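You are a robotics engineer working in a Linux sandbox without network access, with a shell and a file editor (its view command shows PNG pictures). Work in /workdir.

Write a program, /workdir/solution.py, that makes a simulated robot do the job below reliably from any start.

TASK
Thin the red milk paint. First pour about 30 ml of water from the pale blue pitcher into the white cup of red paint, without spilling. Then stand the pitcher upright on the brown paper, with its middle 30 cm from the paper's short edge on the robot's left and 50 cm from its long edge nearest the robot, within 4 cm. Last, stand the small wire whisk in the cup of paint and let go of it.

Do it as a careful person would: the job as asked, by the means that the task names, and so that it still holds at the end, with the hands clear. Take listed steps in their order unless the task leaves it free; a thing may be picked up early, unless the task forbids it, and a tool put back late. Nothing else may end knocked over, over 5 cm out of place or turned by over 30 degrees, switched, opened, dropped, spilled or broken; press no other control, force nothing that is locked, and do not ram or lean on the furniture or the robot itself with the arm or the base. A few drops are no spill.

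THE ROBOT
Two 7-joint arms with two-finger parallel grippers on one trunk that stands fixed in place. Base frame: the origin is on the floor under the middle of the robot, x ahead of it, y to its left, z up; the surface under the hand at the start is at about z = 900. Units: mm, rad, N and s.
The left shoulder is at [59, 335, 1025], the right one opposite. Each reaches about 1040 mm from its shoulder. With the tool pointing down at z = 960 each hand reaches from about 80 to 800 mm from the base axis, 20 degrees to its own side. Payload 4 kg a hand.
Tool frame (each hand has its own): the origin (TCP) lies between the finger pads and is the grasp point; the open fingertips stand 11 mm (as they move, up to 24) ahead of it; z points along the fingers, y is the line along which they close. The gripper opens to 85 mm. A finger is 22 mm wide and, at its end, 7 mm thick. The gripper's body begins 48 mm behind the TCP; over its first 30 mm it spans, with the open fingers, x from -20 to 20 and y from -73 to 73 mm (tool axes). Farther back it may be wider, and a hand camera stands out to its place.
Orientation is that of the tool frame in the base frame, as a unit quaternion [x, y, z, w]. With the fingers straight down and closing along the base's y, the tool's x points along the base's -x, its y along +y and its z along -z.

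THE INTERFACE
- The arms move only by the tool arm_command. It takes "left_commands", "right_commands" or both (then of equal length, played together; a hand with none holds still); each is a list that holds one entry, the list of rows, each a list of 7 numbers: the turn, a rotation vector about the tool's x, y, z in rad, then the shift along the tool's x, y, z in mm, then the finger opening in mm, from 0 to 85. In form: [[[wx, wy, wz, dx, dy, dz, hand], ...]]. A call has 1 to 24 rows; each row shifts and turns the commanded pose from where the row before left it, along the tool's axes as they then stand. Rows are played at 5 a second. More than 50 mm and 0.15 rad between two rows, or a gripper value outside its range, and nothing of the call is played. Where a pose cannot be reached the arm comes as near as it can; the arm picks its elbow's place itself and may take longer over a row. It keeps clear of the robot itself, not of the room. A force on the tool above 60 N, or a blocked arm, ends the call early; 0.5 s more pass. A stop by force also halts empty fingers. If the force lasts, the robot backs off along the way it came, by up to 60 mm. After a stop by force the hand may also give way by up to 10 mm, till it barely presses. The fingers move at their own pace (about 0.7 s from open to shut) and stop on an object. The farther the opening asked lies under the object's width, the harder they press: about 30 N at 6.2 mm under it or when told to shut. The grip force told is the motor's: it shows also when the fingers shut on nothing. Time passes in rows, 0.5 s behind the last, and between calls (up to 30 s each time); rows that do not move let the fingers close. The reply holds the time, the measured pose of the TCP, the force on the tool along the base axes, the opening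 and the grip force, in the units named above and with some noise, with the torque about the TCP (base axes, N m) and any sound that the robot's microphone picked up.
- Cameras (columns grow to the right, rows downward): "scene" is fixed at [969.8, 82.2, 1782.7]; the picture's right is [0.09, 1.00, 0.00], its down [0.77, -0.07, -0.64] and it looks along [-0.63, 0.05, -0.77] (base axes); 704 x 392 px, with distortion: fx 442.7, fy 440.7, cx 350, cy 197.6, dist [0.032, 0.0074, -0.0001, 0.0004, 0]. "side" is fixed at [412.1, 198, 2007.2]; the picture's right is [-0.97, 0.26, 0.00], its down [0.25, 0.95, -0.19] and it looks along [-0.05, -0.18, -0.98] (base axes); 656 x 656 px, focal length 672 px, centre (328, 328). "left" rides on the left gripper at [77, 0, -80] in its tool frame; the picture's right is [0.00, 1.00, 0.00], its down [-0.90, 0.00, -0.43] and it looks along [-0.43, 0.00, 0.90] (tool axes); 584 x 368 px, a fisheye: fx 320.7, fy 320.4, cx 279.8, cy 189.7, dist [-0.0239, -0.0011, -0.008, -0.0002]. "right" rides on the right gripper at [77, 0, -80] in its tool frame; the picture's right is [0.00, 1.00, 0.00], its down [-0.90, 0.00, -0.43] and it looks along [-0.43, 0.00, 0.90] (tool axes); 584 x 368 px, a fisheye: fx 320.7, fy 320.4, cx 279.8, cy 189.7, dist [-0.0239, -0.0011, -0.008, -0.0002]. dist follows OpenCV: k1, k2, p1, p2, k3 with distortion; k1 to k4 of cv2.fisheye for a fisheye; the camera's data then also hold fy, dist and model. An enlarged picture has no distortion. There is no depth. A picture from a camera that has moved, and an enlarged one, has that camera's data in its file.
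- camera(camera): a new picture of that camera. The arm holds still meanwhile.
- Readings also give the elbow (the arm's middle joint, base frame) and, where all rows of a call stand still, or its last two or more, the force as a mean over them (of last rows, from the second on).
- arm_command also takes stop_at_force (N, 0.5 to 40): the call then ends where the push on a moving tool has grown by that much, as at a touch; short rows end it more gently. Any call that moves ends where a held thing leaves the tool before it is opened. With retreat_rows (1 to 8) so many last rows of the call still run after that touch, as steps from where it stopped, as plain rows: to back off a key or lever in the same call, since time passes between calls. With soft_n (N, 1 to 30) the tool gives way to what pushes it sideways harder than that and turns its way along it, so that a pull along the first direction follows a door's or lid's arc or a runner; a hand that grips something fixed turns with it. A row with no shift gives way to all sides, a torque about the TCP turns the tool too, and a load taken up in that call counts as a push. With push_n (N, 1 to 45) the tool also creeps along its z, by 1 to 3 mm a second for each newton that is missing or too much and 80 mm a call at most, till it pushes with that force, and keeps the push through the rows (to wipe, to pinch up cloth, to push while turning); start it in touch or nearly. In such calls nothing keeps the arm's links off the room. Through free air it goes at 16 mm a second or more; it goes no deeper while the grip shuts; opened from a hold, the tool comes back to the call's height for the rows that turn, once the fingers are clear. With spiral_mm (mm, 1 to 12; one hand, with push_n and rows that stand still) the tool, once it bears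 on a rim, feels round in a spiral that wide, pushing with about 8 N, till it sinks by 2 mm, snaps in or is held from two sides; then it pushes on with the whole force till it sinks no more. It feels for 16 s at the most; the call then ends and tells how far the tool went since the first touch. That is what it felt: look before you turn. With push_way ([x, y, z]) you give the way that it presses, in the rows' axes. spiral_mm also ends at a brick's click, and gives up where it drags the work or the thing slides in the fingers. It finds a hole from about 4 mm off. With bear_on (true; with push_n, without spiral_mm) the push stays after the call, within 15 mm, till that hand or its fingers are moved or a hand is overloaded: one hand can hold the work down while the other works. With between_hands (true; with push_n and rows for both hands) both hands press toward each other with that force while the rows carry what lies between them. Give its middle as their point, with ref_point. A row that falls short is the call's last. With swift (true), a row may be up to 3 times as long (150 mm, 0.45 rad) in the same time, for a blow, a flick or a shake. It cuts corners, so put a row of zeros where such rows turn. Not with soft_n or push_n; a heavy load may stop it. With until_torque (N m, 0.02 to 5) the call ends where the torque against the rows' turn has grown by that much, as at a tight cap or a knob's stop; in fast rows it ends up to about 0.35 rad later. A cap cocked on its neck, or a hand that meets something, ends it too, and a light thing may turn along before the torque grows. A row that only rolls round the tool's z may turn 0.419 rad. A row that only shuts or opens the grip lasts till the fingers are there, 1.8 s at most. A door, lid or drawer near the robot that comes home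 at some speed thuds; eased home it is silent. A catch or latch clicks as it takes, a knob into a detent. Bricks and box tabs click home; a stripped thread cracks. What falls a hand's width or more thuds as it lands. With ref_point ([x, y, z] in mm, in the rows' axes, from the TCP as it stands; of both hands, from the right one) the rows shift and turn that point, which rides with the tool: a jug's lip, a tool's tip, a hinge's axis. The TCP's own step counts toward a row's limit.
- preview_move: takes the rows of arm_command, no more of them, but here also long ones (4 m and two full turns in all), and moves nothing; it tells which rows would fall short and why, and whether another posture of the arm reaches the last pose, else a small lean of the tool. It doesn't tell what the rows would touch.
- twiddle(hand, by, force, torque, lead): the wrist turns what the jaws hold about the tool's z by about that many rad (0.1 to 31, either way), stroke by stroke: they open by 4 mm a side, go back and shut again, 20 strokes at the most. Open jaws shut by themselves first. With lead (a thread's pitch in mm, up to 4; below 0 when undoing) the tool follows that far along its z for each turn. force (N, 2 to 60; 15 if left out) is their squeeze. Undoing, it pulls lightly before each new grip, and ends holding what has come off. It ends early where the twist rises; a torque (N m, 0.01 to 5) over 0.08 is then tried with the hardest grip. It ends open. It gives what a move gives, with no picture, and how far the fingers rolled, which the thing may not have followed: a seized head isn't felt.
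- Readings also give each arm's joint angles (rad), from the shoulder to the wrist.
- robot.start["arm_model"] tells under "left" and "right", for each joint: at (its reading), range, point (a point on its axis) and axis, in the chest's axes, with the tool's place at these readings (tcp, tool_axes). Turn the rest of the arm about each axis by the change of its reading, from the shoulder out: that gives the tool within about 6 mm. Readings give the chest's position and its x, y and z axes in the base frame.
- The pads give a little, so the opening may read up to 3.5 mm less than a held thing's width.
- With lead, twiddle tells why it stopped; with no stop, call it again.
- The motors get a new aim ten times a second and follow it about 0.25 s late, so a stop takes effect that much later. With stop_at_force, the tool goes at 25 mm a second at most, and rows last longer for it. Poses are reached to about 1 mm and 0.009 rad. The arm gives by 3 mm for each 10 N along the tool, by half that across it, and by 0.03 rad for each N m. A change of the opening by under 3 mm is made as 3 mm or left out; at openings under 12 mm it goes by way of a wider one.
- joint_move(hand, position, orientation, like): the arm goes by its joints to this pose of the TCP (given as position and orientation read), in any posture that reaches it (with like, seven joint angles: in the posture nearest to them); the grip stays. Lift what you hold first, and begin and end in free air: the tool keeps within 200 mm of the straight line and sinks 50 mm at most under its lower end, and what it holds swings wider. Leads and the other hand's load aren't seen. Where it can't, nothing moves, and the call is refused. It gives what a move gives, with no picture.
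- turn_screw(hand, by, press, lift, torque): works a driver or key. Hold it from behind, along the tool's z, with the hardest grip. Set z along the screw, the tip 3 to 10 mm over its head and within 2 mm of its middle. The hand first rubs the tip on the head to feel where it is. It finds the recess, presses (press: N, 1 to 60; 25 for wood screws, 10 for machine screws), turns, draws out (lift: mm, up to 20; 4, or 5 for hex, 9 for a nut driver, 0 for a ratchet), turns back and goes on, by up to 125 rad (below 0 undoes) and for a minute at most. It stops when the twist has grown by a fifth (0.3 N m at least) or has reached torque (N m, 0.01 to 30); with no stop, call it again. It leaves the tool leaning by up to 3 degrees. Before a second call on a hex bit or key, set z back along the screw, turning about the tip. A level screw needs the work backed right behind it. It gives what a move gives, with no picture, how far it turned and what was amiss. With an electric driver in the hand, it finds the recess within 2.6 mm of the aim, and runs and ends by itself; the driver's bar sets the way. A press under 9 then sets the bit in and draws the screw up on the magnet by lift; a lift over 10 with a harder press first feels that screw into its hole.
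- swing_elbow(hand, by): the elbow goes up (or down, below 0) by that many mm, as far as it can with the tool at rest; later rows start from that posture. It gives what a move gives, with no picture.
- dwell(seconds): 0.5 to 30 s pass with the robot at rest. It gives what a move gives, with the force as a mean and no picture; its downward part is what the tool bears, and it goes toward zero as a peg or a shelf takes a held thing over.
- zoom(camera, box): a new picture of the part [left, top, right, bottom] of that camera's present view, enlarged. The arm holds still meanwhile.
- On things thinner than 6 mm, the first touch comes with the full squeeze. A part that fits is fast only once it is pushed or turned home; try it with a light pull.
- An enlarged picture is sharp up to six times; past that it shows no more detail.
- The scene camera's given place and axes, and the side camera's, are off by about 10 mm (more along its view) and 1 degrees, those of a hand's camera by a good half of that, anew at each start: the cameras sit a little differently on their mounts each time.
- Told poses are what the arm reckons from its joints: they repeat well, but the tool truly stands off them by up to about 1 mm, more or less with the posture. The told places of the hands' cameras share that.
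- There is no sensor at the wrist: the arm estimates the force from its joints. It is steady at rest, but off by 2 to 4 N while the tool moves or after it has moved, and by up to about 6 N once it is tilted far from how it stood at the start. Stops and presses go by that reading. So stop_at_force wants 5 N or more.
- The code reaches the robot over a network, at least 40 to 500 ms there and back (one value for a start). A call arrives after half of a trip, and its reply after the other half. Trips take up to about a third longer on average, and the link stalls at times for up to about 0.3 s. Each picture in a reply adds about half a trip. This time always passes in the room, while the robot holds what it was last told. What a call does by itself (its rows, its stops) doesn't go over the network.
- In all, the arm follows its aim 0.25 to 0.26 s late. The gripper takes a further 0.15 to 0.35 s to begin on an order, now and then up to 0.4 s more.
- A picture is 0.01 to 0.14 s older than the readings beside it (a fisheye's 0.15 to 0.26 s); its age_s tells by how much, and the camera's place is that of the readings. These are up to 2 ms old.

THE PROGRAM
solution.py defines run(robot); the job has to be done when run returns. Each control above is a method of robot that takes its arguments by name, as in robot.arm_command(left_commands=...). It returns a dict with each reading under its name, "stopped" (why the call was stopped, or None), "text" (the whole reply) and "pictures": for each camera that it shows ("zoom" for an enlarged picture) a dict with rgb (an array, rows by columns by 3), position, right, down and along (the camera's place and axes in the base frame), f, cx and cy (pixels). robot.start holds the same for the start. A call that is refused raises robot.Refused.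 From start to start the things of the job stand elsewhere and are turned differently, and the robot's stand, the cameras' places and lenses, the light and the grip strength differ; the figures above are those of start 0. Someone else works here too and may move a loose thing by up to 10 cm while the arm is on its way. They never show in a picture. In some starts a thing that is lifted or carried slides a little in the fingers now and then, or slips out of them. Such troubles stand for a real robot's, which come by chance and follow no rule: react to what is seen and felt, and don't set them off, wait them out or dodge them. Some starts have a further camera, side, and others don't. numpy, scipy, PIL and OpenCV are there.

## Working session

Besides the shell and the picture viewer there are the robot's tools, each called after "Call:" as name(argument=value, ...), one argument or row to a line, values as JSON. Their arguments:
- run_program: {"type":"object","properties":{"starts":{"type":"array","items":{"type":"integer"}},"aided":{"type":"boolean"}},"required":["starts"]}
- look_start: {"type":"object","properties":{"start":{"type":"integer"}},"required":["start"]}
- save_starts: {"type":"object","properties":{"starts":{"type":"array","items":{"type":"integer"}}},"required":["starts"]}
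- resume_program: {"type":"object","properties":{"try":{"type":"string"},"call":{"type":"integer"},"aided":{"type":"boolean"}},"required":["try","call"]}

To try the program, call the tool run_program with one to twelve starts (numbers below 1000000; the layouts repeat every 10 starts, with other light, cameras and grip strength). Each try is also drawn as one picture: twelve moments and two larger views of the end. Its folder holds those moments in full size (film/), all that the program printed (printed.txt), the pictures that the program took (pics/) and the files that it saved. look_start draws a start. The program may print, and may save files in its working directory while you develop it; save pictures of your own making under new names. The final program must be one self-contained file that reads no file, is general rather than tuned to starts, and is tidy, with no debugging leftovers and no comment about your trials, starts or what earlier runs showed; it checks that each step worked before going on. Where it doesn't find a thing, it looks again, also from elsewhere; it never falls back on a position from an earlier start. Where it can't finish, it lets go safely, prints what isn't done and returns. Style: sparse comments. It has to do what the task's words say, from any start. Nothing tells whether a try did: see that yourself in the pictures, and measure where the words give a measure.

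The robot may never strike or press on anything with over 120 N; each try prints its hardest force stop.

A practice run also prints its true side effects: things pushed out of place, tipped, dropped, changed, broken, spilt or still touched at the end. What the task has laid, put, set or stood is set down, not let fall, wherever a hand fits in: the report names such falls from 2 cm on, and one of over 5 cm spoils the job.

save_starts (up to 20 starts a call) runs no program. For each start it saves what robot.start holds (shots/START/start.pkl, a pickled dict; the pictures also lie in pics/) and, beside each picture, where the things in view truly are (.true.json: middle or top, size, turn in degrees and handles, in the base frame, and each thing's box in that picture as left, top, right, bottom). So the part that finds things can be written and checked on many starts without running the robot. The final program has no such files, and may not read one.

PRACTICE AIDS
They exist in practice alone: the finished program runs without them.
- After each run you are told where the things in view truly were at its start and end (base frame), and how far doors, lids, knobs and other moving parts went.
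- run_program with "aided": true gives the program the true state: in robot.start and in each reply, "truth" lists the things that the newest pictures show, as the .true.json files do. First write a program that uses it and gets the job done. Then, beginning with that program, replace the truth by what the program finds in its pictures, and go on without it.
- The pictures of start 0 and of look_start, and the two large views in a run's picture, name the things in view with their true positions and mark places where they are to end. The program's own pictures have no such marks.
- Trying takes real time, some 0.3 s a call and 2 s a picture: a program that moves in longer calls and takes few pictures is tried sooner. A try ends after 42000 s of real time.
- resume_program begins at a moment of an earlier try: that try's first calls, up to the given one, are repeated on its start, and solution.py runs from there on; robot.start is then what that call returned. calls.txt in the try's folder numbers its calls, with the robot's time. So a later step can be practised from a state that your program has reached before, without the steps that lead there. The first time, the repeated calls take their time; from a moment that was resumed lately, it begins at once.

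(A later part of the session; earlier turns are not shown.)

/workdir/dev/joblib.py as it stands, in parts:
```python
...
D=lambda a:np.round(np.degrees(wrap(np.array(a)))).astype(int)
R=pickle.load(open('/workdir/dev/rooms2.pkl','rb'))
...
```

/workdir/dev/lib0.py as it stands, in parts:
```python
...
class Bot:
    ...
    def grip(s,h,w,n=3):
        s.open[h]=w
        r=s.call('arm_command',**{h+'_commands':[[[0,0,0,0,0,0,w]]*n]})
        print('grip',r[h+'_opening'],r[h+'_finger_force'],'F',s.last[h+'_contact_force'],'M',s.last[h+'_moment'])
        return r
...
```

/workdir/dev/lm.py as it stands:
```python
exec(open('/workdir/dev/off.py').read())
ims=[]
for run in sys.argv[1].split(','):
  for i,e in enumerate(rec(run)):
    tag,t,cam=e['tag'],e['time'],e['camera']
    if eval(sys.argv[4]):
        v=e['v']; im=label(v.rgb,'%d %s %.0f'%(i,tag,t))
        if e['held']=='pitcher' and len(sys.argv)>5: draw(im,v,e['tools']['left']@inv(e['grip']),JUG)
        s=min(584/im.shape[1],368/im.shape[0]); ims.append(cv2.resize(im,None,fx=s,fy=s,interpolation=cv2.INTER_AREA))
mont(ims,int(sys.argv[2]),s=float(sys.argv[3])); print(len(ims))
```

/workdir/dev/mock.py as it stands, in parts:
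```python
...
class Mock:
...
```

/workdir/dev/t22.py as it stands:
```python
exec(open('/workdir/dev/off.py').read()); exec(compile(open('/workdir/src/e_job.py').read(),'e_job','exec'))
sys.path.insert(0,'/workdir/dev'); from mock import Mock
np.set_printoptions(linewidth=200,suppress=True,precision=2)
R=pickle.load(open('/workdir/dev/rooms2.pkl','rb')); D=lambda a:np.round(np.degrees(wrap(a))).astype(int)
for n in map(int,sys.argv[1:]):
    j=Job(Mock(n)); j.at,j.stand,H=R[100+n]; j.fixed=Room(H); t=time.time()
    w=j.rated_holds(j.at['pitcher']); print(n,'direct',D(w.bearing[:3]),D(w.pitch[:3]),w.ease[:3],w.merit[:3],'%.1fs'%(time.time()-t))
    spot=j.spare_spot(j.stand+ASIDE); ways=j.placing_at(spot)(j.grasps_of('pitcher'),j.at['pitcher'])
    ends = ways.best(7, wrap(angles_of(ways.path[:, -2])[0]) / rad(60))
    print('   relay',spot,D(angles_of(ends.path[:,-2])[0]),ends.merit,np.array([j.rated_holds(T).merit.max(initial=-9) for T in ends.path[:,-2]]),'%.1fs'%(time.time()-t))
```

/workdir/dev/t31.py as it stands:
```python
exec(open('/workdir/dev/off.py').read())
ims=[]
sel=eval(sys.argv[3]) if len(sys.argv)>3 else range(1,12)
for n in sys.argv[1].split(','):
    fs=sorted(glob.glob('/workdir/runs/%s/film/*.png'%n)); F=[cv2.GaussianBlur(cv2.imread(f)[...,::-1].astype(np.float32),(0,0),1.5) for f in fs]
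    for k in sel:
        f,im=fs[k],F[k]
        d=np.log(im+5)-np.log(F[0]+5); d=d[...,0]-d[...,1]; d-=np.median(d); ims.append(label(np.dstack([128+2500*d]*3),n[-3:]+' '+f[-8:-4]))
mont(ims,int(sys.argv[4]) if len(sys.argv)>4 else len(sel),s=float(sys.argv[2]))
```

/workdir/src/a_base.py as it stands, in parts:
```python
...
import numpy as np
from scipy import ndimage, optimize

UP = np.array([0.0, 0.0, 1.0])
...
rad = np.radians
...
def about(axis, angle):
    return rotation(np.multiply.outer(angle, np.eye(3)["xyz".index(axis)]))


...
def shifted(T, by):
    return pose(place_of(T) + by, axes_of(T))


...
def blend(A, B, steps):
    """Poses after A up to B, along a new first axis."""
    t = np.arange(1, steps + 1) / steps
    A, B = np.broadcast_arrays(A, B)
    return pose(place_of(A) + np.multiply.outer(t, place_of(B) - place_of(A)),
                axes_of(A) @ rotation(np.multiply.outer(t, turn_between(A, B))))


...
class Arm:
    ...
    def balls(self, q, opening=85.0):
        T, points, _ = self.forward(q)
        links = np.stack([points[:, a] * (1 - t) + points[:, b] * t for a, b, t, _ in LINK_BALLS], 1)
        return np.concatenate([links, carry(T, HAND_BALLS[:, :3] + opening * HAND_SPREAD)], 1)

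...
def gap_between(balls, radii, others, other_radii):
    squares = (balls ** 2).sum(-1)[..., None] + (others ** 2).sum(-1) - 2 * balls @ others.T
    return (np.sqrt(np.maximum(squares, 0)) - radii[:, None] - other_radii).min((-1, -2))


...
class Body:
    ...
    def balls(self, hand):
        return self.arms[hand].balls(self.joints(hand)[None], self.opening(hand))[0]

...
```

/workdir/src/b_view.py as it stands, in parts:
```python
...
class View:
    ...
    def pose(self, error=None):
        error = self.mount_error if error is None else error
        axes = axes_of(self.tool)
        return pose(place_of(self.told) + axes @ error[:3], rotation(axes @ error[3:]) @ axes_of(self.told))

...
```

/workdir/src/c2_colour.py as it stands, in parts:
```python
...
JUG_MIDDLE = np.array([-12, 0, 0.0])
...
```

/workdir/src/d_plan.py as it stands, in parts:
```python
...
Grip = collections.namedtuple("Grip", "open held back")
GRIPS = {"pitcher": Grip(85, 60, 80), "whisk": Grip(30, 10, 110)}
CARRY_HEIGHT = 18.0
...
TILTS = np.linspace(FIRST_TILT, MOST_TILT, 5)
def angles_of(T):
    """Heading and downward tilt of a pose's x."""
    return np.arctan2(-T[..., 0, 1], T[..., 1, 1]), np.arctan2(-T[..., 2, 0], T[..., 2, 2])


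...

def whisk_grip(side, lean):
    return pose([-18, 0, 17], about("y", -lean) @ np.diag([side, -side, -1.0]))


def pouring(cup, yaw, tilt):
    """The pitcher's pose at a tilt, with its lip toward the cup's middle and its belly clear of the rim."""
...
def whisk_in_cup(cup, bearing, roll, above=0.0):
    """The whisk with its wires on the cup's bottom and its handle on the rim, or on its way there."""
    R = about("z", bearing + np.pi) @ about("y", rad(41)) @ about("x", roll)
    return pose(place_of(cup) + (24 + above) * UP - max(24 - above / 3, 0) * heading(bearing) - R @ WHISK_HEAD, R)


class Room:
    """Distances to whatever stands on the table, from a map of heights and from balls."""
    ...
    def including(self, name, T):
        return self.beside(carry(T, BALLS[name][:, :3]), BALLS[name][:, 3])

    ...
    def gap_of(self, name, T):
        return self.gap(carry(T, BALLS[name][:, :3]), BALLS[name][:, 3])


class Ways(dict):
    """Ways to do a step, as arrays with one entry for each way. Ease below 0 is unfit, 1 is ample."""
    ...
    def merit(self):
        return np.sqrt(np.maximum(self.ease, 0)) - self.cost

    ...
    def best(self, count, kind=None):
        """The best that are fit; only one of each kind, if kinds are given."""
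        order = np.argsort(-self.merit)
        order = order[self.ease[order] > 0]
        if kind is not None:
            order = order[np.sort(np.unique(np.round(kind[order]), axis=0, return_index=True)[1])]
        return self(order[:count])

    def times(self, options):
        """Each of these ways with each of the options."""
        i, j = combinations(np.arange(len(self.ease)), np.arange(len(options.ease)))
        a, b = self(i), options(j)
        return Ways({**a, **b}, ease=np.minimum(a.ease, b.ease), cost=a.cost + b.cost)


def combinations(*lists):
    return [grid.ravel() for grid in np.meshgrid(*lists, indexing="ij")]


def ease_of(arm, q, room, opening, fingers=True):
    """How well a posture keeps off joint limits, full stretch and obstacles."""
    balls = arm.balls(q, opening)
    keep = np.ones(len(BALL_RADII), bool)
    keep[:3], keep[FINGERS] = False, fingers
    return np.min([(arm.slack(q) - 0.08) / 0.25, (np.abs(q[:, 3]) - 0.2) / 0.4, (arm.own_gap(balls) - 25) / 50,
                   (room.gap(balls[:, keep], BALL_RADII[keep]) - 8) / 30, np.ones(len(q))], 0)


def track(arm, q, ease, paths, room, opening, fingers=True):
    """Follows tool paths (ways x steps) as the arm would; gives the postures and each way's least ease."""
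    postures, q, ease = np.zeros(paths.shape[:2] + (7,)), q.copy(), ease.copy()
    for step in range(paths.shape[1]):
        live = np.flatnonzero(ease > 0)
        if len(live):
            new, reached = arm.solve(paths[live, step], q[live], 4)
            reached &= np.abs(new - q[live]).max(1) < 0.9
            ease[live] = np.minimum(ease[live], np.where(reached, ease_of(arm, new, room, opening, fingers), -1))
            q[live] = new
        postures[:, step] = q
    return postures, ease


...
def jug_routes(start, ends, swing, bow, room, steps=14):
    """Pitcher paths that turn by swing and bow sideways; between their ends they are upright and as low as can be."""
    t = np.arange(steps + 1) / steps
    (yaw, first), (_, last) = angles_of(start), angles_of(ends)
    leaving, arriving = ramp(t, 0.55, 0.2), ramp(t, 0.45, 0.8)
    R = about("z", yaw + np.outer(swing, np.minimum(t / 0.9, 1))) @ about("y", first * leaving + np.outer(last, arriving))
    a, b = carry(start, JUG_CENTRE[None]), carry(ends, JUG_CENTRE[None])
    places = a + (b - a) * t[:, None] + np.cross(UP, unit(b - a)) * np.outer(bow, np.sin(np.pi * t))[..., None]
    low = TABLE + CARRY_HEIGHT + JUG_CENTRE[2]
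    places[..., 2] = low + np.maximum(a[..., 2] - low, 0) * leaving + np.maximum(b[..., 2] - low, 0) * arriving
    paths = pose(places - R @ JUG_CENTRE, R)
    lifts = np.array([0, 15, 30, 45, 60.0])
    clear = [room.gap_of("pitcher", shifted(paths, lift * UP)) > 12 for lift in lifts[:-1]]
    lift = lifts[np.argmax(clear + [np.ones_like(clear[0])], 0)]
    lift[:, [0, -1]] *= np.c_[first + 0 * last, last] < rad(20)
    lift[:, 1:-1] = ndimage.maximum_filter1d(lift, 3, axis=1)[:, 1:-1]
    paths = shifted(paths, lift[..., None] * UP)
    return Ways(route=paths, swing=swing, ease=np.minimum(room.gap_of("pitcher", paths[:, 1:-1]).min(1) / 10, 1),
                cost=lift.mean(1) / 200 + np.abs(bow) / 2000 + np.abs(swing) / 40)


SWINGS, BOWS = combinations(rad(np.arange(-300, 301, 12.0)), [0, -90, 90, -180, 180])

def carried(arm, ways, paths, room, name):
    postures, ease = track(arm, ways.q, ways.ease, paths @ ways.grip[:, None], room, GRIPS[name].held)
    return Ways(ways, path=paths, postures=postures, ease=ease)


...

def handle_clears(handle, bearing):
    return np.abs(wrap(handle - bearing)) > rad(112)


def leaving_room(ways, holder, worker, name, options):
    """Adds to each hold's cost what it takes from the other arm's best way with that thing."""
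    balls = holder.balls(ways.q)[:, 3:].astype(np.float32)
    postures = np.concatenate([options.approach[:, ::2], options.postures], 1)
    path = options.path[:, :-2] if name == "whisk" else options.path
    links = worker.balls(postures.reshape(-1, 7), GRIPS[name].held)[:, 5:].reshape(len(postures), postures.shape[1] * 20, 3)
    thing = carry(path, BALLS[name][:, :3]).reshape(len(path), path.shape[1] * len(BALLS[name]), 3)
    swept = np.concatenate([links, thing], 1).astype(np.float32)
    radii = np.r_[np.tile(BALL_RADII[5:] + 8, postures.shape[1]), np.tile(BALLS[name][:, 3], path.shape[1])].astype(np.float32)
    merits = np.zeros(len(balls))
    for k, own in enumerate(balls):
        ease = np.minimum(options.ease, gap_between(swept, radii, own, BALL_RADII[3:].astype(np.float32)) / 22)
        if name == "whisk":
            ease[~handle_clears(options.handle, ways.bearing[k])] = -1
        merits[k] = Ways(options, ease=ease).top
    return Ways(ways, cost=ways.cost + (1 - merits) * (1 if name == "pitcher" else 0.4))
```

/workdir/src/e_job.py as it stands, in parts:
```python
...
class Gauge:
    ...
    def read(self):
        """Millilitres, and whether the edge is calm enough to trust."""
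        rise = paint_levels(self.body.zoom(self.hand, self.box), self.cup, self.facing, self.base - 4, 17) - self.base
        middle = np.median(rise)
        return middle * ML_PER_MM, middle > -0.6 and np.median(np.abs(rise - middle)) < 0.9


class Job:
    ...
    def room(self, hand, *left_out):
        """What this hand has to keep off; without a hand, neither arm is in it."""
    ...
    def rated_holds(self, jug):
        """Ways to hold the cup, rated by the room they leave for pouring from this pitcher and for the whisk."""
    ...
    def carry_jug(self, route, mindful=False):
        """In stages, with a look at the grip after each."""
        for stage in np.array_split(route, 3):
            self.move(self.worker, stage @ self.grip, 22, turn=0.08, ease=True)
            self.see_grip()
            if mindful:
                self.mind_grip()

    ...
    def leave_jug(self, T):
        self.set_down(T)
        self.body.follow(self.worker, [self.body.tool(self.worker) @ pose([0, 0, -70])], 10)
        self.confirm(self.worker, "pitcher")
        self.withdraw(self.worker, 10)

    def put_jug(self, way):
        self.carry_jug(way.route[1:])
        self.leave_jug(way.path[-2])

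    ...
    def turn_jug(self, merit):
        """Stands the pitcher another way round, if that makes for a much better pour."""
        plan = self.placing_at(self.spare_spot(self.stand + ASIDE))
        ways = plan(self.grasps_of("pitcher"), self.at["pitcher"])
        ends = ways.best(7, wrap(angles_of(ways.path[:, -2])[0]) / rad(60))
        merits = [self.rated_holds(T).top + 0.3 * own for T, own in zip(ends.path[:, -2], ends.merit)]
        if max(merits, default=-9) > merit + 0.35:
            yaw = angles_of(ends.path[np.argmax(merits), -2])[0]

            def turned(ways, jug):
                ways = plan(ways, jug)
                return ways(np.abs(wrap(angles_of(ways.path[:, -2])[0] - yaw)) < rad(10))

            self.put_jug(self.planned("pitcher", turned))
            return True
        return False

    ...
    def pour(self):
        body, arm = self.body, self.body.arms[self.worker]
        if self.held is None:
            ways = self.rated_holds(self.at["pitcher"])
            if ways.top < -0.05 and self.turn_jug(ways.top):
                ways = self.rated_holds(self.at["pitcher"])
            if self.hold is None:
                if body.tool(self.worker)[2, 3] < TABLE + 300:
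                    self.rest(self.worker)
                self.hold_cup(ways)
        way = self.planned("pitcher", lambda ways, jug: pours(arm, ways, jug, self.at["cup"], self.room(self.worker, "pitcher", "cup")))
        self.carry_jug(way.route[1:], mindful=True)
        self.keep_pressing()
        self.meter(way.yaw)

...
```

View /workdir/dev/m.png

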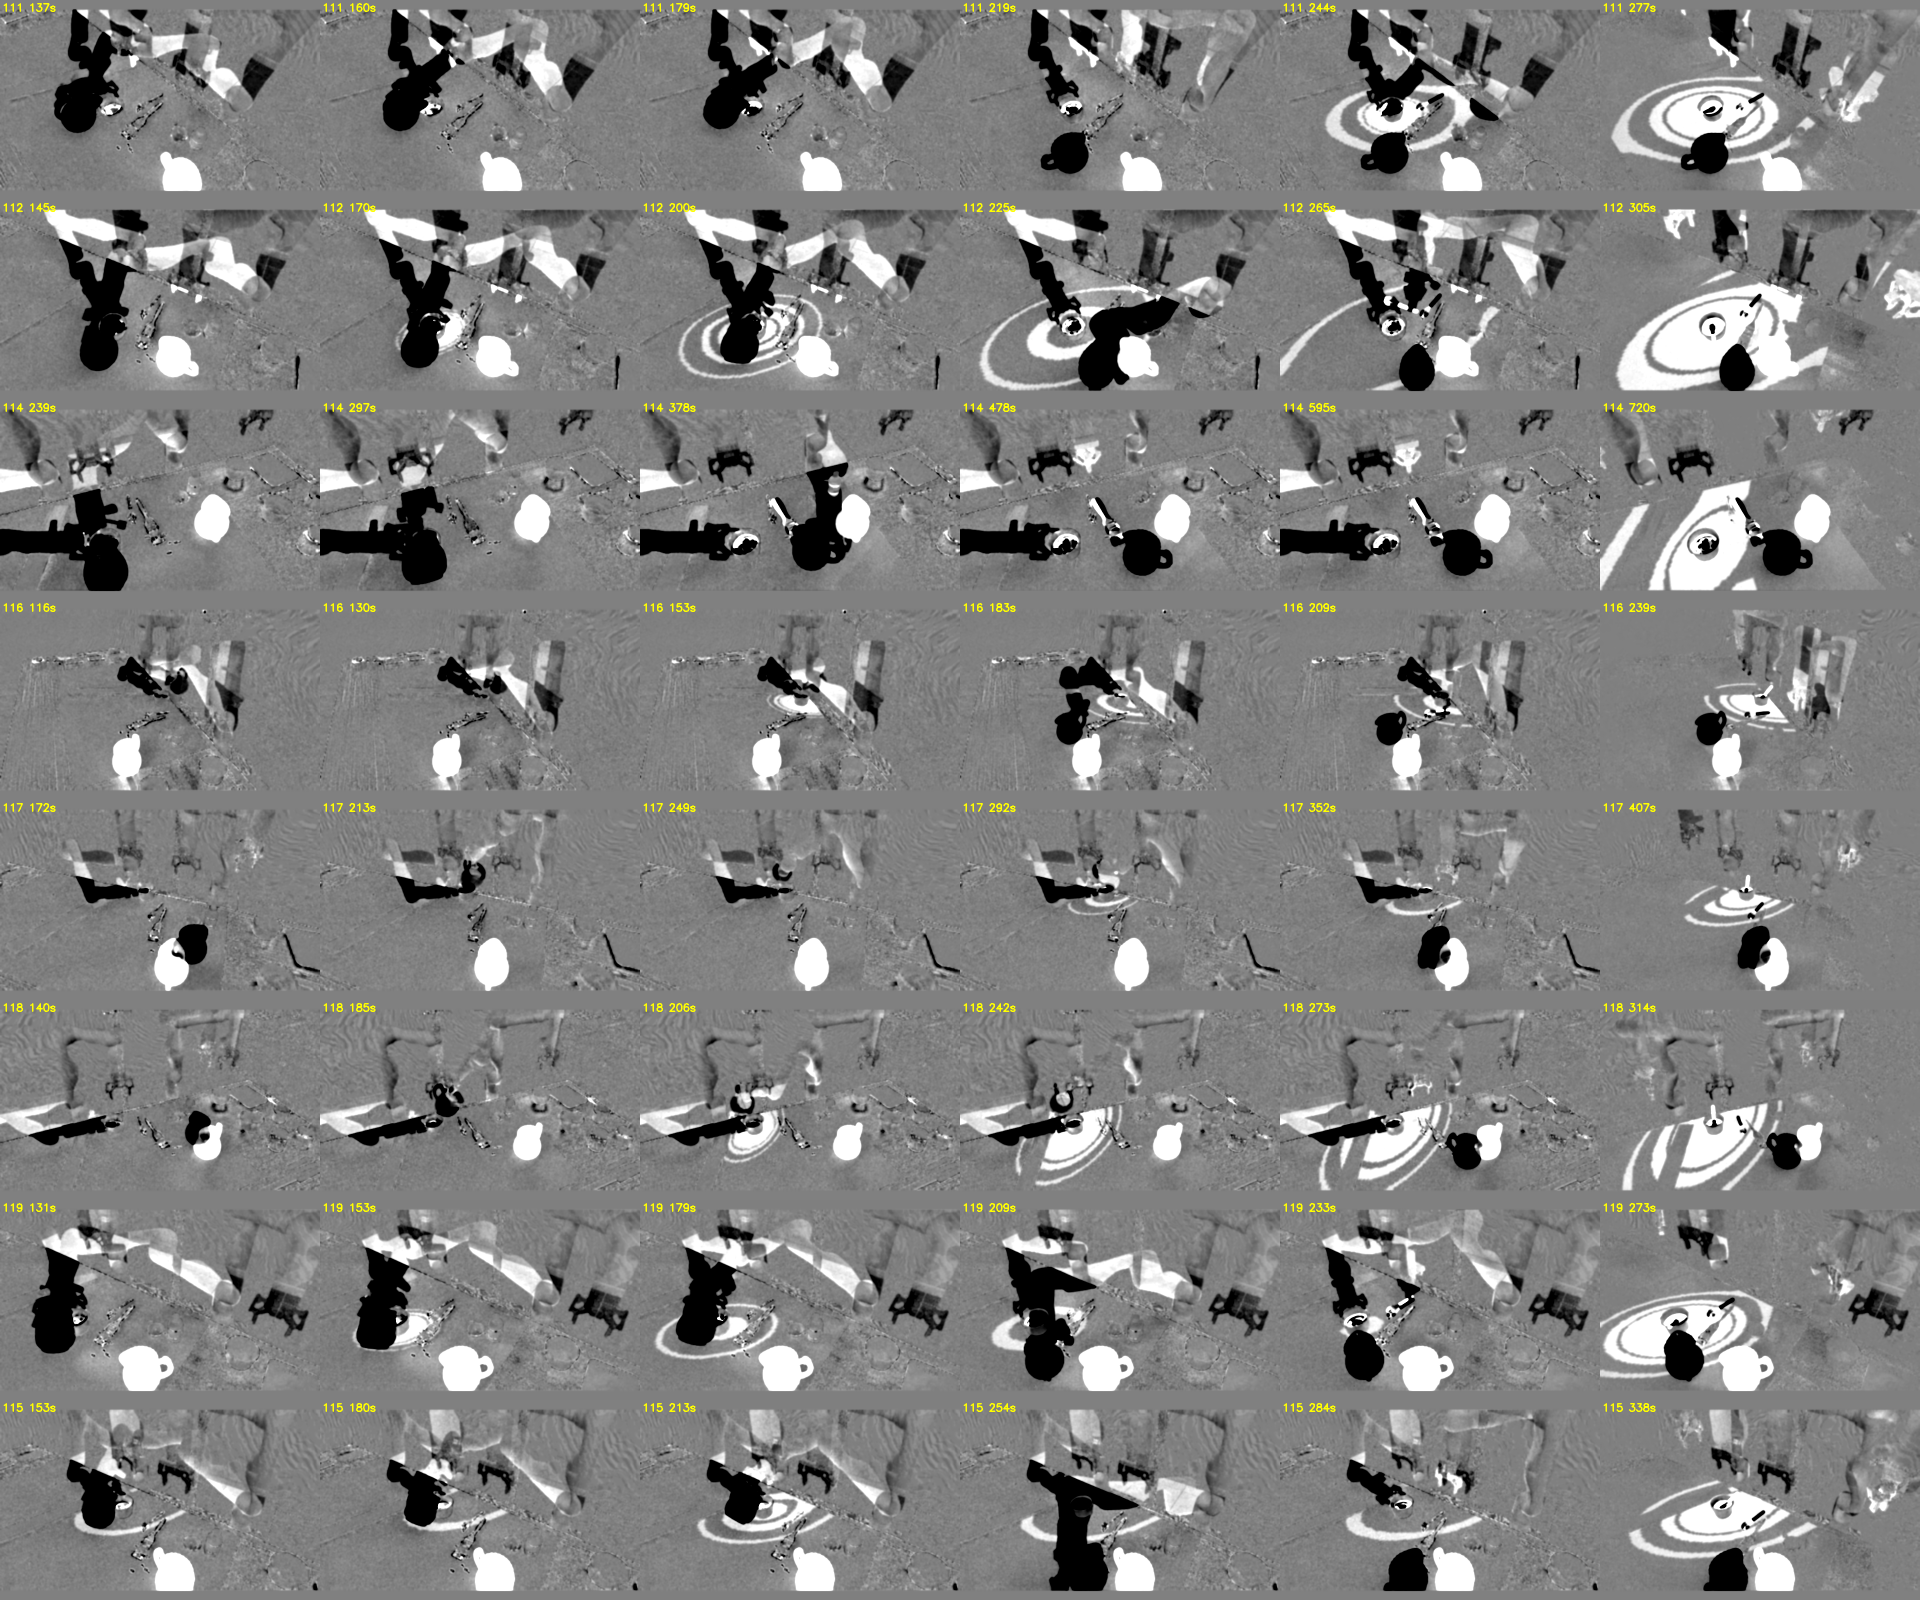

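```bash
cd /workdir; grep -H " press \|confirm cup\|way whisk\|way pitcher {'yaw" runs/030*/out.txt | cut -c10-140; python dev/t31.py 029_start100,029_start101,029_start102,029_start104,029_start105,029_start106,029_start108,029_start109,029_start54,028_start0,028_start2,028_start8 .4 "(9,10,11)" 9
```

```text
start111/out.txt: 76.8 confirm cup err [ 1.  -0.2] tilt 0 
start111/out.txt: 78.6 confirm cup err [0.5 0.3] tilt 0 
start111/out.txt: 89.9 press -100 16 [ 1.7 -1.8 20.5] 2.4
start111/out.txt:121.6 way pitcher {'yaw': 172, 'swing': 1.47, 'ease': 1.0, 'cost': 0.08} open 58.8
start111/out.txt:231.0 way whisk {'handle': 15, 'roll': 25, 'ease': 0.36, 'cost': 0.03} open 10.0
start112/out.txt: 80.6 confirm cup err [0.4 2. ] tilt 0 
start112/out.txt: 82.7 confirm cup err [1.1 3.6] tilt 0 
start112/out.txt: 96.8 press -120 8 [-0.6 -2.4 17.8] -1.0
start112/out.txt:128.4 way pitcher {'yaw': -164, 'swing': -1.05, 'ease': 1.0, 'cost': 0.11} open 59.6
start112/out.txt:259.5 way whisk {'handle': 45, 'roll': 50, 'ease': 0.36, 'cost': 0.11} open 10.0
start114/out.txt: 69.4 confirm cup err [ 1.7 -1.1] tilt 0 
start114/out.txt: 71.3 confirm cup err [ 1.1 -0.5] tilt 0 
start114/out.txt: 83.4 press -100 16 [ 5.9 -1.9 15.6] -4.3
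start114/out.txt:113.5 way pitcher {'yaw': 172, 'swing': 0.21, 'ease': 0.89, 'cost': 0.06} open 58.8
start114/out.txt:171.6 way pitcher {'yaw': -178, 'swing': 0.21, 'ease': 1.0, 'cost': 0.05} open 59.5
start114/out.txt:227.9 way pitcher {'yaw': 176, 'swing': 0.0, 'ease': 0.82, 'cost': 0.04} open 58.8
start115/out.txt: 84.9 confirm cup err [1.2 2.1] tilt 0 
start115/out.txt: 87.3 confirm cup err [1.3 1.9] tilt 0 
start115/out.txt:100.3 press -90 8 [ 6.  -1.7 15.3] -2.8
start115/out.txt:135.7 way pitcher {'yaw': -177, 'swing': 1.88, 'ease': 0.55, 'cost': 0.17} open 58.8
start115/out.txt:297.8 way whisk {'handle': 150, 'roll': -50, 'ease': 0.35, 'cost': 0.11} open 9.9
start116/out.txt: 62.5 confirm cup err [1.6 1. ] tilt 0 
start116/out.txt: 64.2 confirm cup err [-0.2  0.6] tilt 0 
start116/out.txt: 74.5 press -50 16 [ 3.9  0.6 26.3] 5.0
start116/out.txt: 96.2 way pitcher {'yaw': 3, 'swing': -0.63, 'ease': 0.46, 'cost': 0.2} open 59.2
start116/out.txt:208.9 way whisk {'handle': -165, 'roll': -25, 'ease': 0.36, 'cost': 0.03} open 10.0
start117/out.txt:156.0 confirm cup err [-0.5  0.1] tilt 0 
start117/out.txt:158.3 confirm cup err [-0.6  0.7] tilt 0 
start117/out.txt:171.7 press -40 8 [-0.5 -1.3 18.1] -1.9
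start117/out.txt:203.1 way pitcher {'yaw': 34, 'swing': -1.88, 'ease': 0.72, 'cost': 0.24} open 58.8
start117/out.txt:366.7 way whisk {'handle': -165, 'roll': -25, 'ease': 0.31, 'cost': 0.03} open 10.0
start118/out.txt:134.0 confirm cup err [-0.3  0.3] tilt 0 
start118/out.txt:135.8 confirm cup err [-0.8 -0.2] tilt 0 
start118/out.txt:146.5 press -80 8 [ 1.4 -1.5 18.3] -1.8
start118/out.txt:175.2 way pitcher {'yaw': 14, 'swing': -2.72, 'ease': 0.65, 'cost': 0.23} open 59.6
start118/out.txt:285.4 way whisk {'handle': 165, 'roll': -25, 'ease': 0.36, 'cost': 0.03} open 10.0
start119/out.txt: 67.9 confirm cup err [2.9 2.4] tilt 0 
start119/out.txt: 69.7 confirm cup err [3.9 3.9] tilt 0 
start119/out.txt: 82.0 press -120 8 [-0.9  4.9 21.5] 1.8
start119/out.txt:114.6 way pitcher {'yaw': -156, 'swing': -1.68, 'ease': 1.0, 'cost': 0.06} open 59.1
start119/out.txt:233.4 way whisk {'handle': 45, 'roll': 50, 'ease': 0.35, 'cost': 0.11} open 9.9
```

View /workdir/dev/m.png

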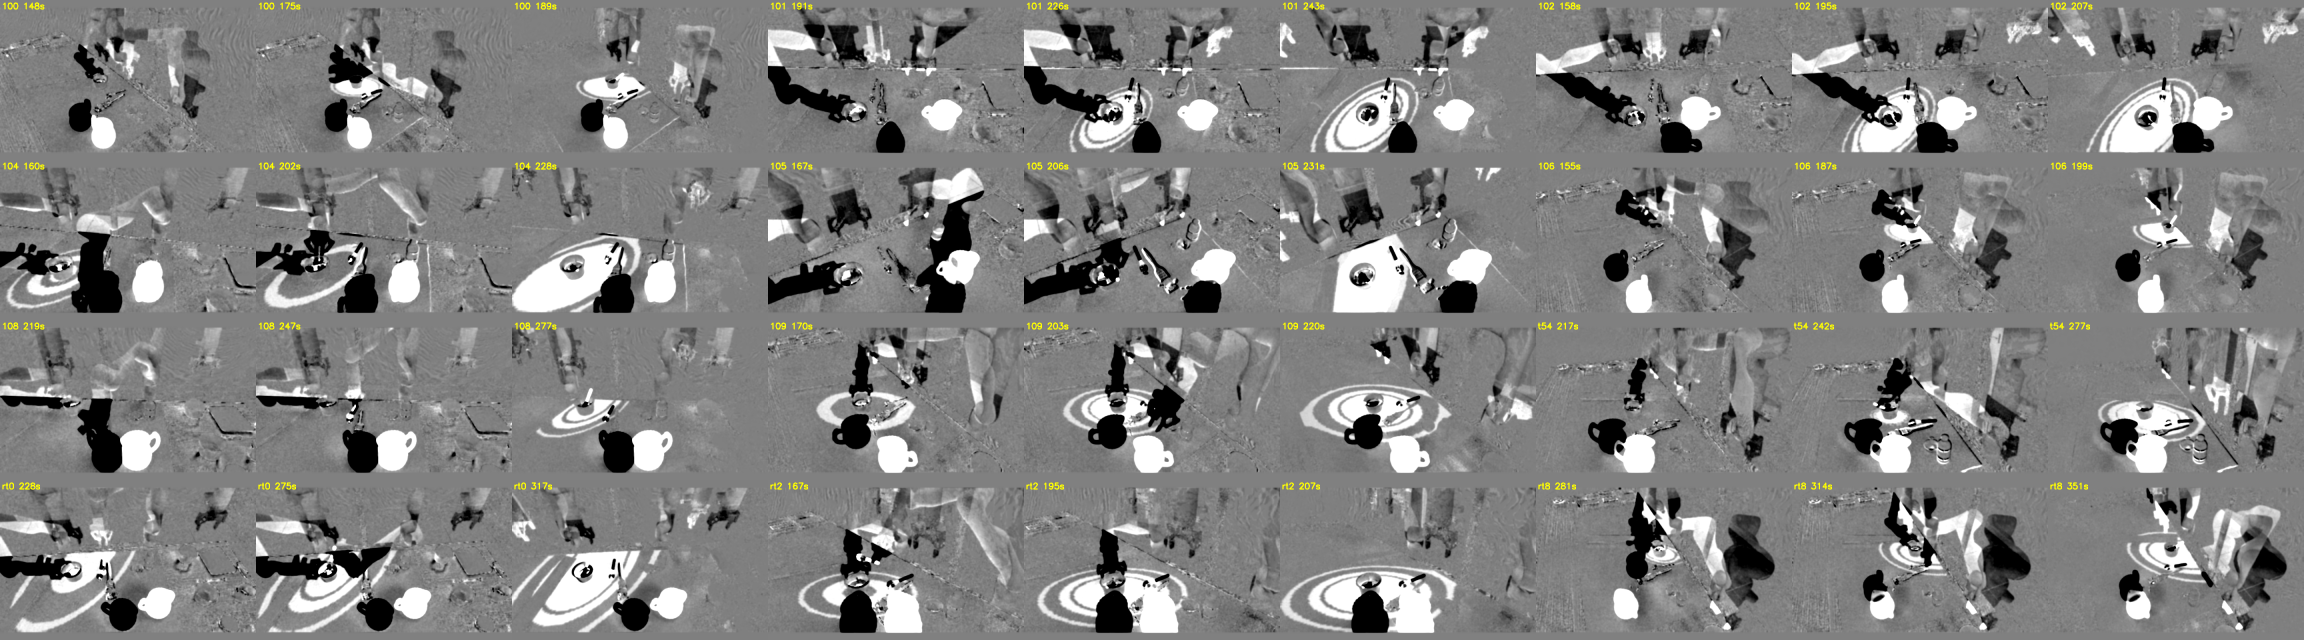

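```bash
cd /workdir; cat dev/mkvar.py dev/var.sh dev/resume.py; ls shots; cat runs/030_start114/calls.txt | tail -12; sed -n '/^def hold(/,/^PRESS_UP/p' runs/026_start34/solution.py | cut -c1-250
```

```text
import pickle,sys
V=eval(sys.argv[1])
print('VARIANTS='+repr({tuple(map(float,pickle.load(open(f'shots/{n}/start.pkl','rb'))['pictures']['scene']['position'])):v for n,v in V.items()}))
#!/bin/sh
cd /workdir; echo "
$1" > dev/par.py; dev/mk.sh src/a_base.py src/b_view.py src/d_plan.py dev/truthlib.py dev/resume.py dev/par.py $2

BASE={'arm_model': {'left': {'at': [-0.42394, 0.09076, 0.44366, 1.32087, -0.0391, 1.73817, -2.28219], 'range': [[-3.05433, 3.05433], [-2.19911, 2.19911], [-3.05433, 3.05433], [0.03491, 2.53073], [-3.05433, 3.05433], [-2.04204, 2.04204], [-3.05433, 3.05433]], 'point': [[60.0, 330.0, -128.4], [57.8, 334.9, 0.0], [72.5, 348.6, 209.5], [94.8, 352.3, 418.8], [233.8, 503.8, 453.4], [302.1, 582.8, 471.0], [302.3, 582.8, 303.6]], 'axis': [[0.0, 0.0, -1.0], [-0.4113, 0.9115, 0.0], [0.0826, 0.0373, 0.9959], [-0.7611, 0.6474, 0.0389], [0.6437, 0.7468, 0.1671], [-0.7575, 0.6529, 0.0004], [0.0, 0.0006, -1.0]], 'slides': [False, False, False, False, False, False, False], 'tcp': [302.2, 582.8, 161.5], 'tool_axes': [[-1.0, 0.0, 0.0], [0.0, 1.0, 0.0006], [0.0, 0.0006, -1.0]]}, 'right': {'at': [0.57055, 0.08535, -0.00716, 1.32139, 0.00052, 1.73503, 2.56354], 'range': [[-3.05433, 3.05433], [-2.19911, 2.19911], [-3.05433, 3.05433], [0.03491, 2.53073], [-3.05433, 3.05433], [-2.04204, 2.04204], [-3.05433, 3.05433]], 'point': [[60.0, -330.0, -128.4], [62.9, -334.5, 0.0], [81.4, -330.2, 209.6], [93.0, -315.2, 419.2], [261.8, -197.6, 453.3], [349.3, -140.4, 470.6], [349.2, -140.2, 303.1]], 'axis': [[0.0, 0.0, 1.0], [-0.54, 0.8417, 0.0], [-0.0717, -0.046, -0.9964], [-0.5461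, 0.8377, 0.0006], [-0.8265, -0.5387, -0.1634], [-0.546, 0.8378, 0.0001], [0.0002, 0.0, 1.0]], 'slides': [False, False, False, False, False, False, False], 'tcp': [349.1, -140.2, 161.1], 'tool_axes': [[-1.0, 0.0005, 0.0002], [0.0005, 1.0, 0.0], [-0.0002, 0.0, -1.0]]}}, 'chest position': [0.1, -0.1, 1024.8], 'chest axes': [[1.0, -0.0002, 0.0], [0.0002, 1.0, 0.0], [0.0, 0.0, 1.0]]}
def resumed(robot):
    if 'arm_model' not in robot.start or 'left_position' not in robot.start:
        class R:
            pass
        r=R()
        for k in ('arm_command','camera','zoom','dwell','joint_move','preview_move','swing_elbow','Refused'): setattr(r,k,getattr(robot,k))
        r.start={**BASE,**robot.start,**robot.dwell(seconds=.5)}
        return r
    return robot
0
1
10
11
12
13
14
15
16
17
18
19
2
24
3
34
4
44
5
54
6
64
7
74
8
84
9
94
384 692.7 s dwell
385 694.4 s arm_command
386 701.8 s joint_move
387 701.9 s camera
388 703.8 s joint_move
389 703.9 s camera
390 705.9 s joint_move
391 706.1 s camera
392 709.1 s joint_move
393 712.7 s arm_command
394 716.2 s arm_command
395 720.1 s joint_move
def hold(b,cup,az,kind,pitch,room,force):
    hand='right'; arm=b.arms[hand]; H=hold_pose(cup,az,kind,pitch)
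    over=shifted(H,35*UP); high=shifted(H,170*UP+60*heading(az))
    q,i,e=reach_plan(b,hand,np.concatenate([high[None],blend(high,H,5)])[:,None],room.changed(cup,70,0))
    k=best(np.where(e>0,e,-99),10); travel(b,hand,q[k],-e[k],room)
    if kind!='press': b.set_fingers(hand,26)
    print(b.follow(hand,[over],step=25)); cupstate(b,'over')
    if kind=='press':
        b.follow(hand,[shifted(H,3*UP)],step=8); b.wait(.5); f0=b.force(hand)[2]
        for k in range(12):
            b.shift(hand,-1.5*UP,2); print('  ',k,np.round(place_of(b.tool(hand))-place_of(H),1),b.force(hand))
            if b.force(hand)[2]-f0>force: break
        H=shifted(H,(3-1.5*(k+1))*UP)
    else:
        print(b.follow(hand,[H],step=8)); b.set_fingers(hand,0); cupstate(b,'shut')
        if force: b.shift(hand,-force*UP,1)
    cupstate(b,'held'); return H
def watch(b,tag,n):
    out=[]
    for i in range(n):
        r=b.call('arm_command',right_commands=[[[0,0,0,0,0,0,b.asked['right']]]]); c=tdict(b.call('camera',camera='right')).get('paint cup',{})
        out.append('%.1f:%d,%d,%d/%d/%d'%(r['time'],*c['centre'],c['tilt'],c['yaw']))
        if c['tilt']>8: print(tag,*out); raise SystemExit
    print(tag,b.opening('right'),*out)
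def unhold(b,H,kind,az):
    hand='right'; watch(b,'before',1)
    if kind=='press':
        b.shift(hand,(place_of(b.tool(hand))[2]-place_of(H)[2]+PRESS_UP)*UP,1.); watch(b,'eased',6)
    else:
        o0=b.opening(hand)
        for o in RELEASE: b.set_fingers(hand,o0+o); watch(b,'open +%d'%o,5)
    b.follow(hand,[shifted(H,40*UP)],step=4); watch(b,'lifted',3)
    b.follow(hand,[shifted(H,60*UP+70*heading(az))],step=15); cupstate(b,'away')
PRESS_UP=3
```

```bash
cd /workdir; python -W ignore dev/lm.py 030_start112 4 .7 "tag=='read' and (164<t<171 or 186<t<207)"
```

```text
14
```

View /workdir/dev/m.png

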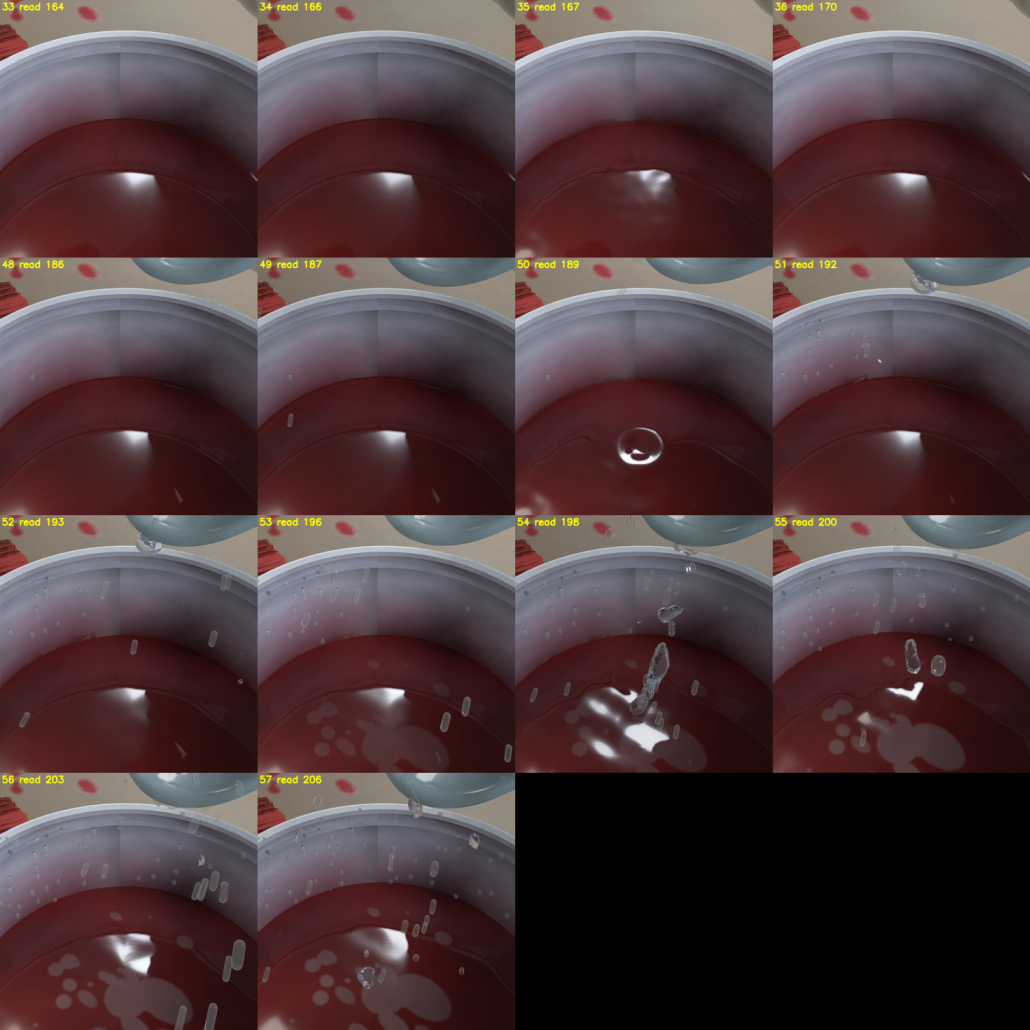

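```bash
cd /workdir; rm -rf old/src3; cp -r src old/src3; cat > dev/t32.py <<'E'
exec(open('/workdir/dev/joblib.py').read())
import resource,tracemalloc
tracemalloc.start()
for n in map(int,sys.argv[1:]):
    j=Job(Mock(n)); j.at,j.stand,H=R[100+n]; j.fixed=Room(H); t=time.time(); tracemalloc.reset_peak()
    w=j.rated_holds(j.at['pitcher']); print(n,D(w.bearing[:3]),w.merit[:3],'%.1fs'%(time.time()-t),'peak MB',tracemalloc.get_traced_memory()[1]>>20,'rss',resource.getrusage(0).ru_maxrss>>10)
E
python dev/t32.py 0 3
```

```text
0 [-90 -90 -90] [0.24 0.24 0.24] 12.7s peak MB 734 rss 864
3 [-70 170 -60] [-0.28 -0.39 -0.39] 8.2s peak MB 501 rss 864
```

Call:
save_starts(
  starts=[22,32,42,52,62,72,82,92,102,112],
)

```text
shots/22: start.pkl, pics/000_scene.true.json, pics/000_right.true.json, pics/000_left.true.json, pics/000_side.true.json
shots/32: start.pkl, pics/000_scene.true.json, pics/000_right.true.json, pics/000_left.true.json, pics/000_side.true.json
shots/42: start.pkl, pics/000_scene.true.json, pics/000_right.true.json, pics/000_left.true.json, pics/000_side.true.json
shots/52: start.pkl, pics/000_scene.true.json, pics/000_right.true.json, pics/000_left.true.json, pics/000_side.true.json
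shots/62: start.pkl, pics/000_scene.true.json, pics/000_right.true.json, pics/000_left.true.json, pics/000_side.true.json
shots/72: start.pkl, pics/000_scene.true.json, pics/000_right.true.json, pics/000_left.true.json, pics/000_side.true.json
shots/82: start.pkl, pics/000_scene.true.json, pics/000_right.true.json, pics/000_left.true.json, pics/000_side.true.json
shots/92: start.pkl, pics/000_scene.true.json, pics/000_right.true.json, pics/000_left.true.json, pics/000_side.true.json
shots/102: start.pkl, pics/000_scene.true.json, pics/000_right.true.json, pics/000_left.true.json, pics/000_side.true.json
shots/112: start.pkl, pics/000_scene.true.json, pics/000_right.true.json, pics/000_left.true.json, pics/000_side.true.json
```

```bash
cd /workdir; python - <<'E'
import re
p='src/d_plan.py'; s=open(p).read()
s=s.replace('''    for step in range(paths.shape[1]):
        live = np.flatnonzero(ease > 0)
        if len(live):
            new, reached''','''    for step in range(paths.shape[1]):
        for live in batches(np.flatnonzero(ease > 0), 500):
            new, reached''')
s=s.replace('''def ease_of(''','''def batches(items, size):
    return [items[first:first + size] for first in range(0, len(items), size)]


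def ease_of(''')
s=s.replace('''def whisk_grip(side, lean):
    return pose([-18, 0, 17],''','''def whisk_grip(side, lean):
    return pose([-27, 0, 17],''')
s=s.replace('"whisk": Grip(30, 10, 110)','"whisk": Grip(25, 10, 110)')
open(p,'w').write(s)
E
python dev/t32.py 0 3
```

```text
0 [-90 -90 -90] [0.26 0.26 0.26] 9.0s peak MB 209 rss 306
3 [-70 170 -60] [-0.32 -0.44 -0.44] 6.9s peak MB 163 rss 306
```

```bash
cd /workdir; python - <<'E'
p='src/d_plan.py'; s=open(p).read()
s=s.replace('''        for live in batches(np.flatnonzero(ease > 0), 500):
            new, reached''','''        live = np.flatnonzero(ease > 0)
        if len(live):
            new, reached''')
s=s.replace('''def batches(items, size):
    return [items[first:first + size] for first in range(0, len(items), size)]


''','')
a=s.index('def carried('); b=s.index('def handle_clears')
s=s[:a]+'''def carried(arm, ways, routes, room, name, back):
    """Each grasp with each route that the arm can follow and then draw back from; in batches, to spare memory."""
    found = []
    for batch in np.array_split(np.arange(len(ways.ease)), len(ways.ease) // 5 + 1):
        both = ways(batch).times(routes)
        tools = both.path @ both.grip[:, None]
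        tools = np.concatenate([tools, tools[:, -1:] @ pose([0, 0, -back])], 1)
        postures, ease = track(arm, both.q, both.ease, tools, room, GRIPS[name].held)
        found.append(Ways(both, postures=postures, ease=ease)(ease > 0))
    return Ways({key: np.concatenate([part[key] for part in found]) for key in found[0]})


def pours(arm, ways, jug, cup, room):
    yaw = angles_of(jug)[0] + SWINGS
    tipping = pouring(cup, yaw[:, None], TILTS)
    routes = jug_routes(jug, tipping[:, 0], SWINGS, BOWS, room.including("cup", cup))
    routes.update(yaw=yaw, path=np.concatenate([routes.path, tipping[:, 1:]], 1),
                  ease=np.minimum(routes.ease, room.gap_of("pitcher", tipping).min(1) / 10))
    return carried(arm, ways, routes.best(200), room.including("cup", cup), "pitcher", 0)


def placings(arm, ways, jug, spot, room):
    turned = about("z", angles_of(jug)[0] + SWINGS)
    ends = pose(spot - turned @ JUG_MIDDLE, turned)
    routes = jug_routes(jug, ends, SWINGS, BOWS, room)
    routes["path"] = np.concatenate([routes.path, ends[:, None]], 1)
    return carried(arm, ways, routes.best(200), room, "pitcher", 65)


def dips(arm, ways, whisk, cup, room):
    bearing, roll = combinations(rad(np.arange(0, 360, 15.0)), rad([0, -25, 25, -50, 50]))
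    lifted, over, inside = shifted(whisk, 130 * UP), whisk_in_cup(cup, bearing, roll, 120), whisk_in_cup(cup, bearing, roll)
    paths = np.concatenate([[lifted + 0 * over], blend(lifted, over, 8), [whisk_in_cup(cup, bearing, roll, 60), inside]]).swapaxes(0, 1)
    ease = np.minimum(room.gap_of("whisk", paths[:, :-1]).min(1) / 12, 1)
    routes = Ways(handle=bearing, roll=roll, path=paths, ease=ease, cost=0.15 * roll ** 2)
    return carried(arm, ways.best(24, np.c_[ways.index, ways.q[:, [0, 2, 4]] * 1.5]), routes, room, "whisk", 60)


'''+s[b:]
s=s.replace('return Ways(route=paths, swing=swing,','return Ways(path=paths, swing=swing,')
s=s.replace('options.path[:, :-2] if name','options.path[:, :-1] if name')
open(p,'w').write(s)
p='src/e_job.py'; s=open(p).read()
s=s.replace('''        self.carry_jug(way.route[1:])
        self.leave_jug(way.path[-2])''','''        self.carry_jug(way.path[1:-1])
        self.leave_jug(way.path[-1])''')
s=s.replace('path[:, -2]','path[:, -1]').replace('ends.path[np.argmax(merits), -2]','ends.path[np.argmax(merits), -1]')
s=s.replace('self.carry_jug(way.route[1:], mindful=True)','self.carry_jug(way.path[1:1 - len(TILTS)], mindful=True)')
s=s.replace('way.route','way.path')
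open(p,'w').write(s)
E
grep -n "route\b\|path\[" src/e_job.py; python dev/t32.py 0 3 4; sed -i 's/path\[:, *-2\]/path[:,-1]/g' dev/t22.py; python dev/t22.py 7; cat dev/truthlib.py
```

```text
303:    def carry_jug(self, route, mindful=False):
305:        for stage in np.array_split(route, 3):
327:        self.carry_jug(way.path[1:-1])
328:        self.leave_jug(way.path[-1])
360:        ends = ways.best(7, wrap(angles_of(ways.path[:, -1])[0]) / rad(60))
361:        merits = [self.rated_holds(T).top + 0.3 * own for T, own in zip(ends.path[:, -1], ends.merit)]
363:            yaw = angles_of(ends.path[np.argmax(merits), -1])[0]
367:                return ways(np.abs(wrap(angles_of(ways.path[:, -1])[0] - yaw)) < rad(10))
386:        self.carry_jug(way.path[1:1 - len(TILTS)], mindful=True)
392:        self.move(self.worker, path[1:], 15, turn=speed, start=path[0])
446:        self.move(hand, way.path[:-1] @ self.grip, 22)
448:        self.move(hand, way.path[-1:] @ self.grip, 6)
454:        _, share = fit_shape([body.look(hand)], "red", WHISK_HANDLE, way.path[-1], [8, 12, 8, 0, 0.15, 0.15])
0 [-90 -90 -90] [0.26 0.26 0.26] 11.0s peak MB 163 rss 269
3 [-70 170 -60] [-0.32 -0.44 -0.44] 7.8s peak MB 163 rss 281
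4 [ -70 -120  -80] [0.28 0.23 0.18] 12.2s peak MB 163 rss 287
7 direct [-60 -70 -70] [8 8 8] [1.   0.68 0.68] [-0.18 -0.37 -0.37] 7.1s
   relay [611.59 257.08 900.  ] [-171  177 -147  141  -87  -27] [0.43 0.42 0.42 0.4  0.39 0.32] [ 0.16  0.17  0.15  0.19 -0.39 -0.43] 62.1s

import pickle
def truth_room(T,skip=('pale blue pitcher',)):
    F=Room.floor(); H=np.zeros(F.shape[:2])
    for n,t in T.items():
        if n in skip or 'paper' in n or 'size' not in t or 'centre' not in t: continue
        c=np.array(t['centre'],float); s=np.array(t['size'],float)
        if c[2]<900 or len(s)<3: continue
        l=(F-c)@about('z',rad(t.get('yaw',0)))
        m=(np.abs(l[...,0])<s[0]/2+5)&(np.abs(l[...,1])<s[1]/2+5)
        if 'cup' in n or 'bottle' in n: m=norm(l[...,:2])<s[0]/2+5
        H[m]=np.maximum(H[m],c[2]+s[2]/2-900+5)
    return Room(H)
def jug_pose(xy,yaw): return pose([xy[0],xy[1],TABLE],about("z",yaw))
def truth_jug(t):
    y=rad(t['yaw']); return jug_pose(np.array(t['centre'])+19.6*heading(y),y)
def tdict(r): return {t['name']:t for t in r.get('truth',[])}
```

```bash
cd /workdir; python - <<'E'
p='src/a_base.py'; s=open(p).read()
s=s.replace('''    squares = (balls ** 2).sum(-1)[..., None] + (others ** 2).sum(-1) - 2 * balls @ others.T
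    return (np.sqrt(np.maximum(squares, 0)) - radii[:, None] - other_radii).min((-1, -2))''','''    gaps = spatial.distance.cdist(others, balls.reshape(-1, 3))
    gaps -= other_radii[:, None]
    return (gaps.min(0).reshape(balls.shape[:-1]) - radii).min(-1)''')
s=s.replace('from scipy import ndimage, optimize','from scipy import ndimage, optimize, spatial')
open(p,'w').write(s)
p='src/d_plan.py'; s=open(p).read()
s=s.replace('holder.balls(ways.q)[:, 3:].astype(np.float32)','holder.balls(ways.q)[:, 3:]').replace('np.concatenate([links, thing], 1).astype(np.float32)','np.concatenate([links, thing], 1)')
s=s.replace('path.shape[1])].astype(np.float32)','path.shape[1])]').replace('BALL_RADII[3:].astype(np.float32)','BALL_RADII[3:]')
open(p,'w').write(s)
E
python dev/t32.py 0 3 4; python - <<'E'
exec(open('/workdir/dev/joblib.py').read())
print(R[102][0], R[102][1])
E
```

```text
0 [-90 -90 -90] [0.26 0.26 0.26] 10.2s peak MB 68 rss 171
3 [-70 170 -60] [-0.32 -0.44 -0.44] 8.0s peak MB 68 rss 176
4 [ -70 -120  -80] [0.28 0.23 0.18] 11.8s peak MB 68 rss 178
{'pitcher': array([[ -0.25,   0.97,   0.  , 530.27],
       [ -0.97,  -0.25,   0.  , 122.05],
       [  0.  ,   0.  ,   1.  , 900.  ],
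       [  0.  ,   0.  ,   0.  ,   1.  ]]), 'cup': array([[   1.  ,    0.  ,    0.  ,  521.54],
       [   0.  ,    1.  ,    0.  , -185.32],
       [   0.  ,    0.  ,    1.  ,  900.  ],
       [   0.  ,    0.  ,    0.  ,    1.  ]]), 'whisk': array([[  0.99,   0.11,  -0.08, 276.19],
       [ -0.11,   0.99,   0.01, -95.82],
       [  0.08,  -0.  ,   1.  , 908.01],
       [  0.  ,   0.  ,   0.  ,   1.  ]])} [660.83  20.8  900.  ]
```

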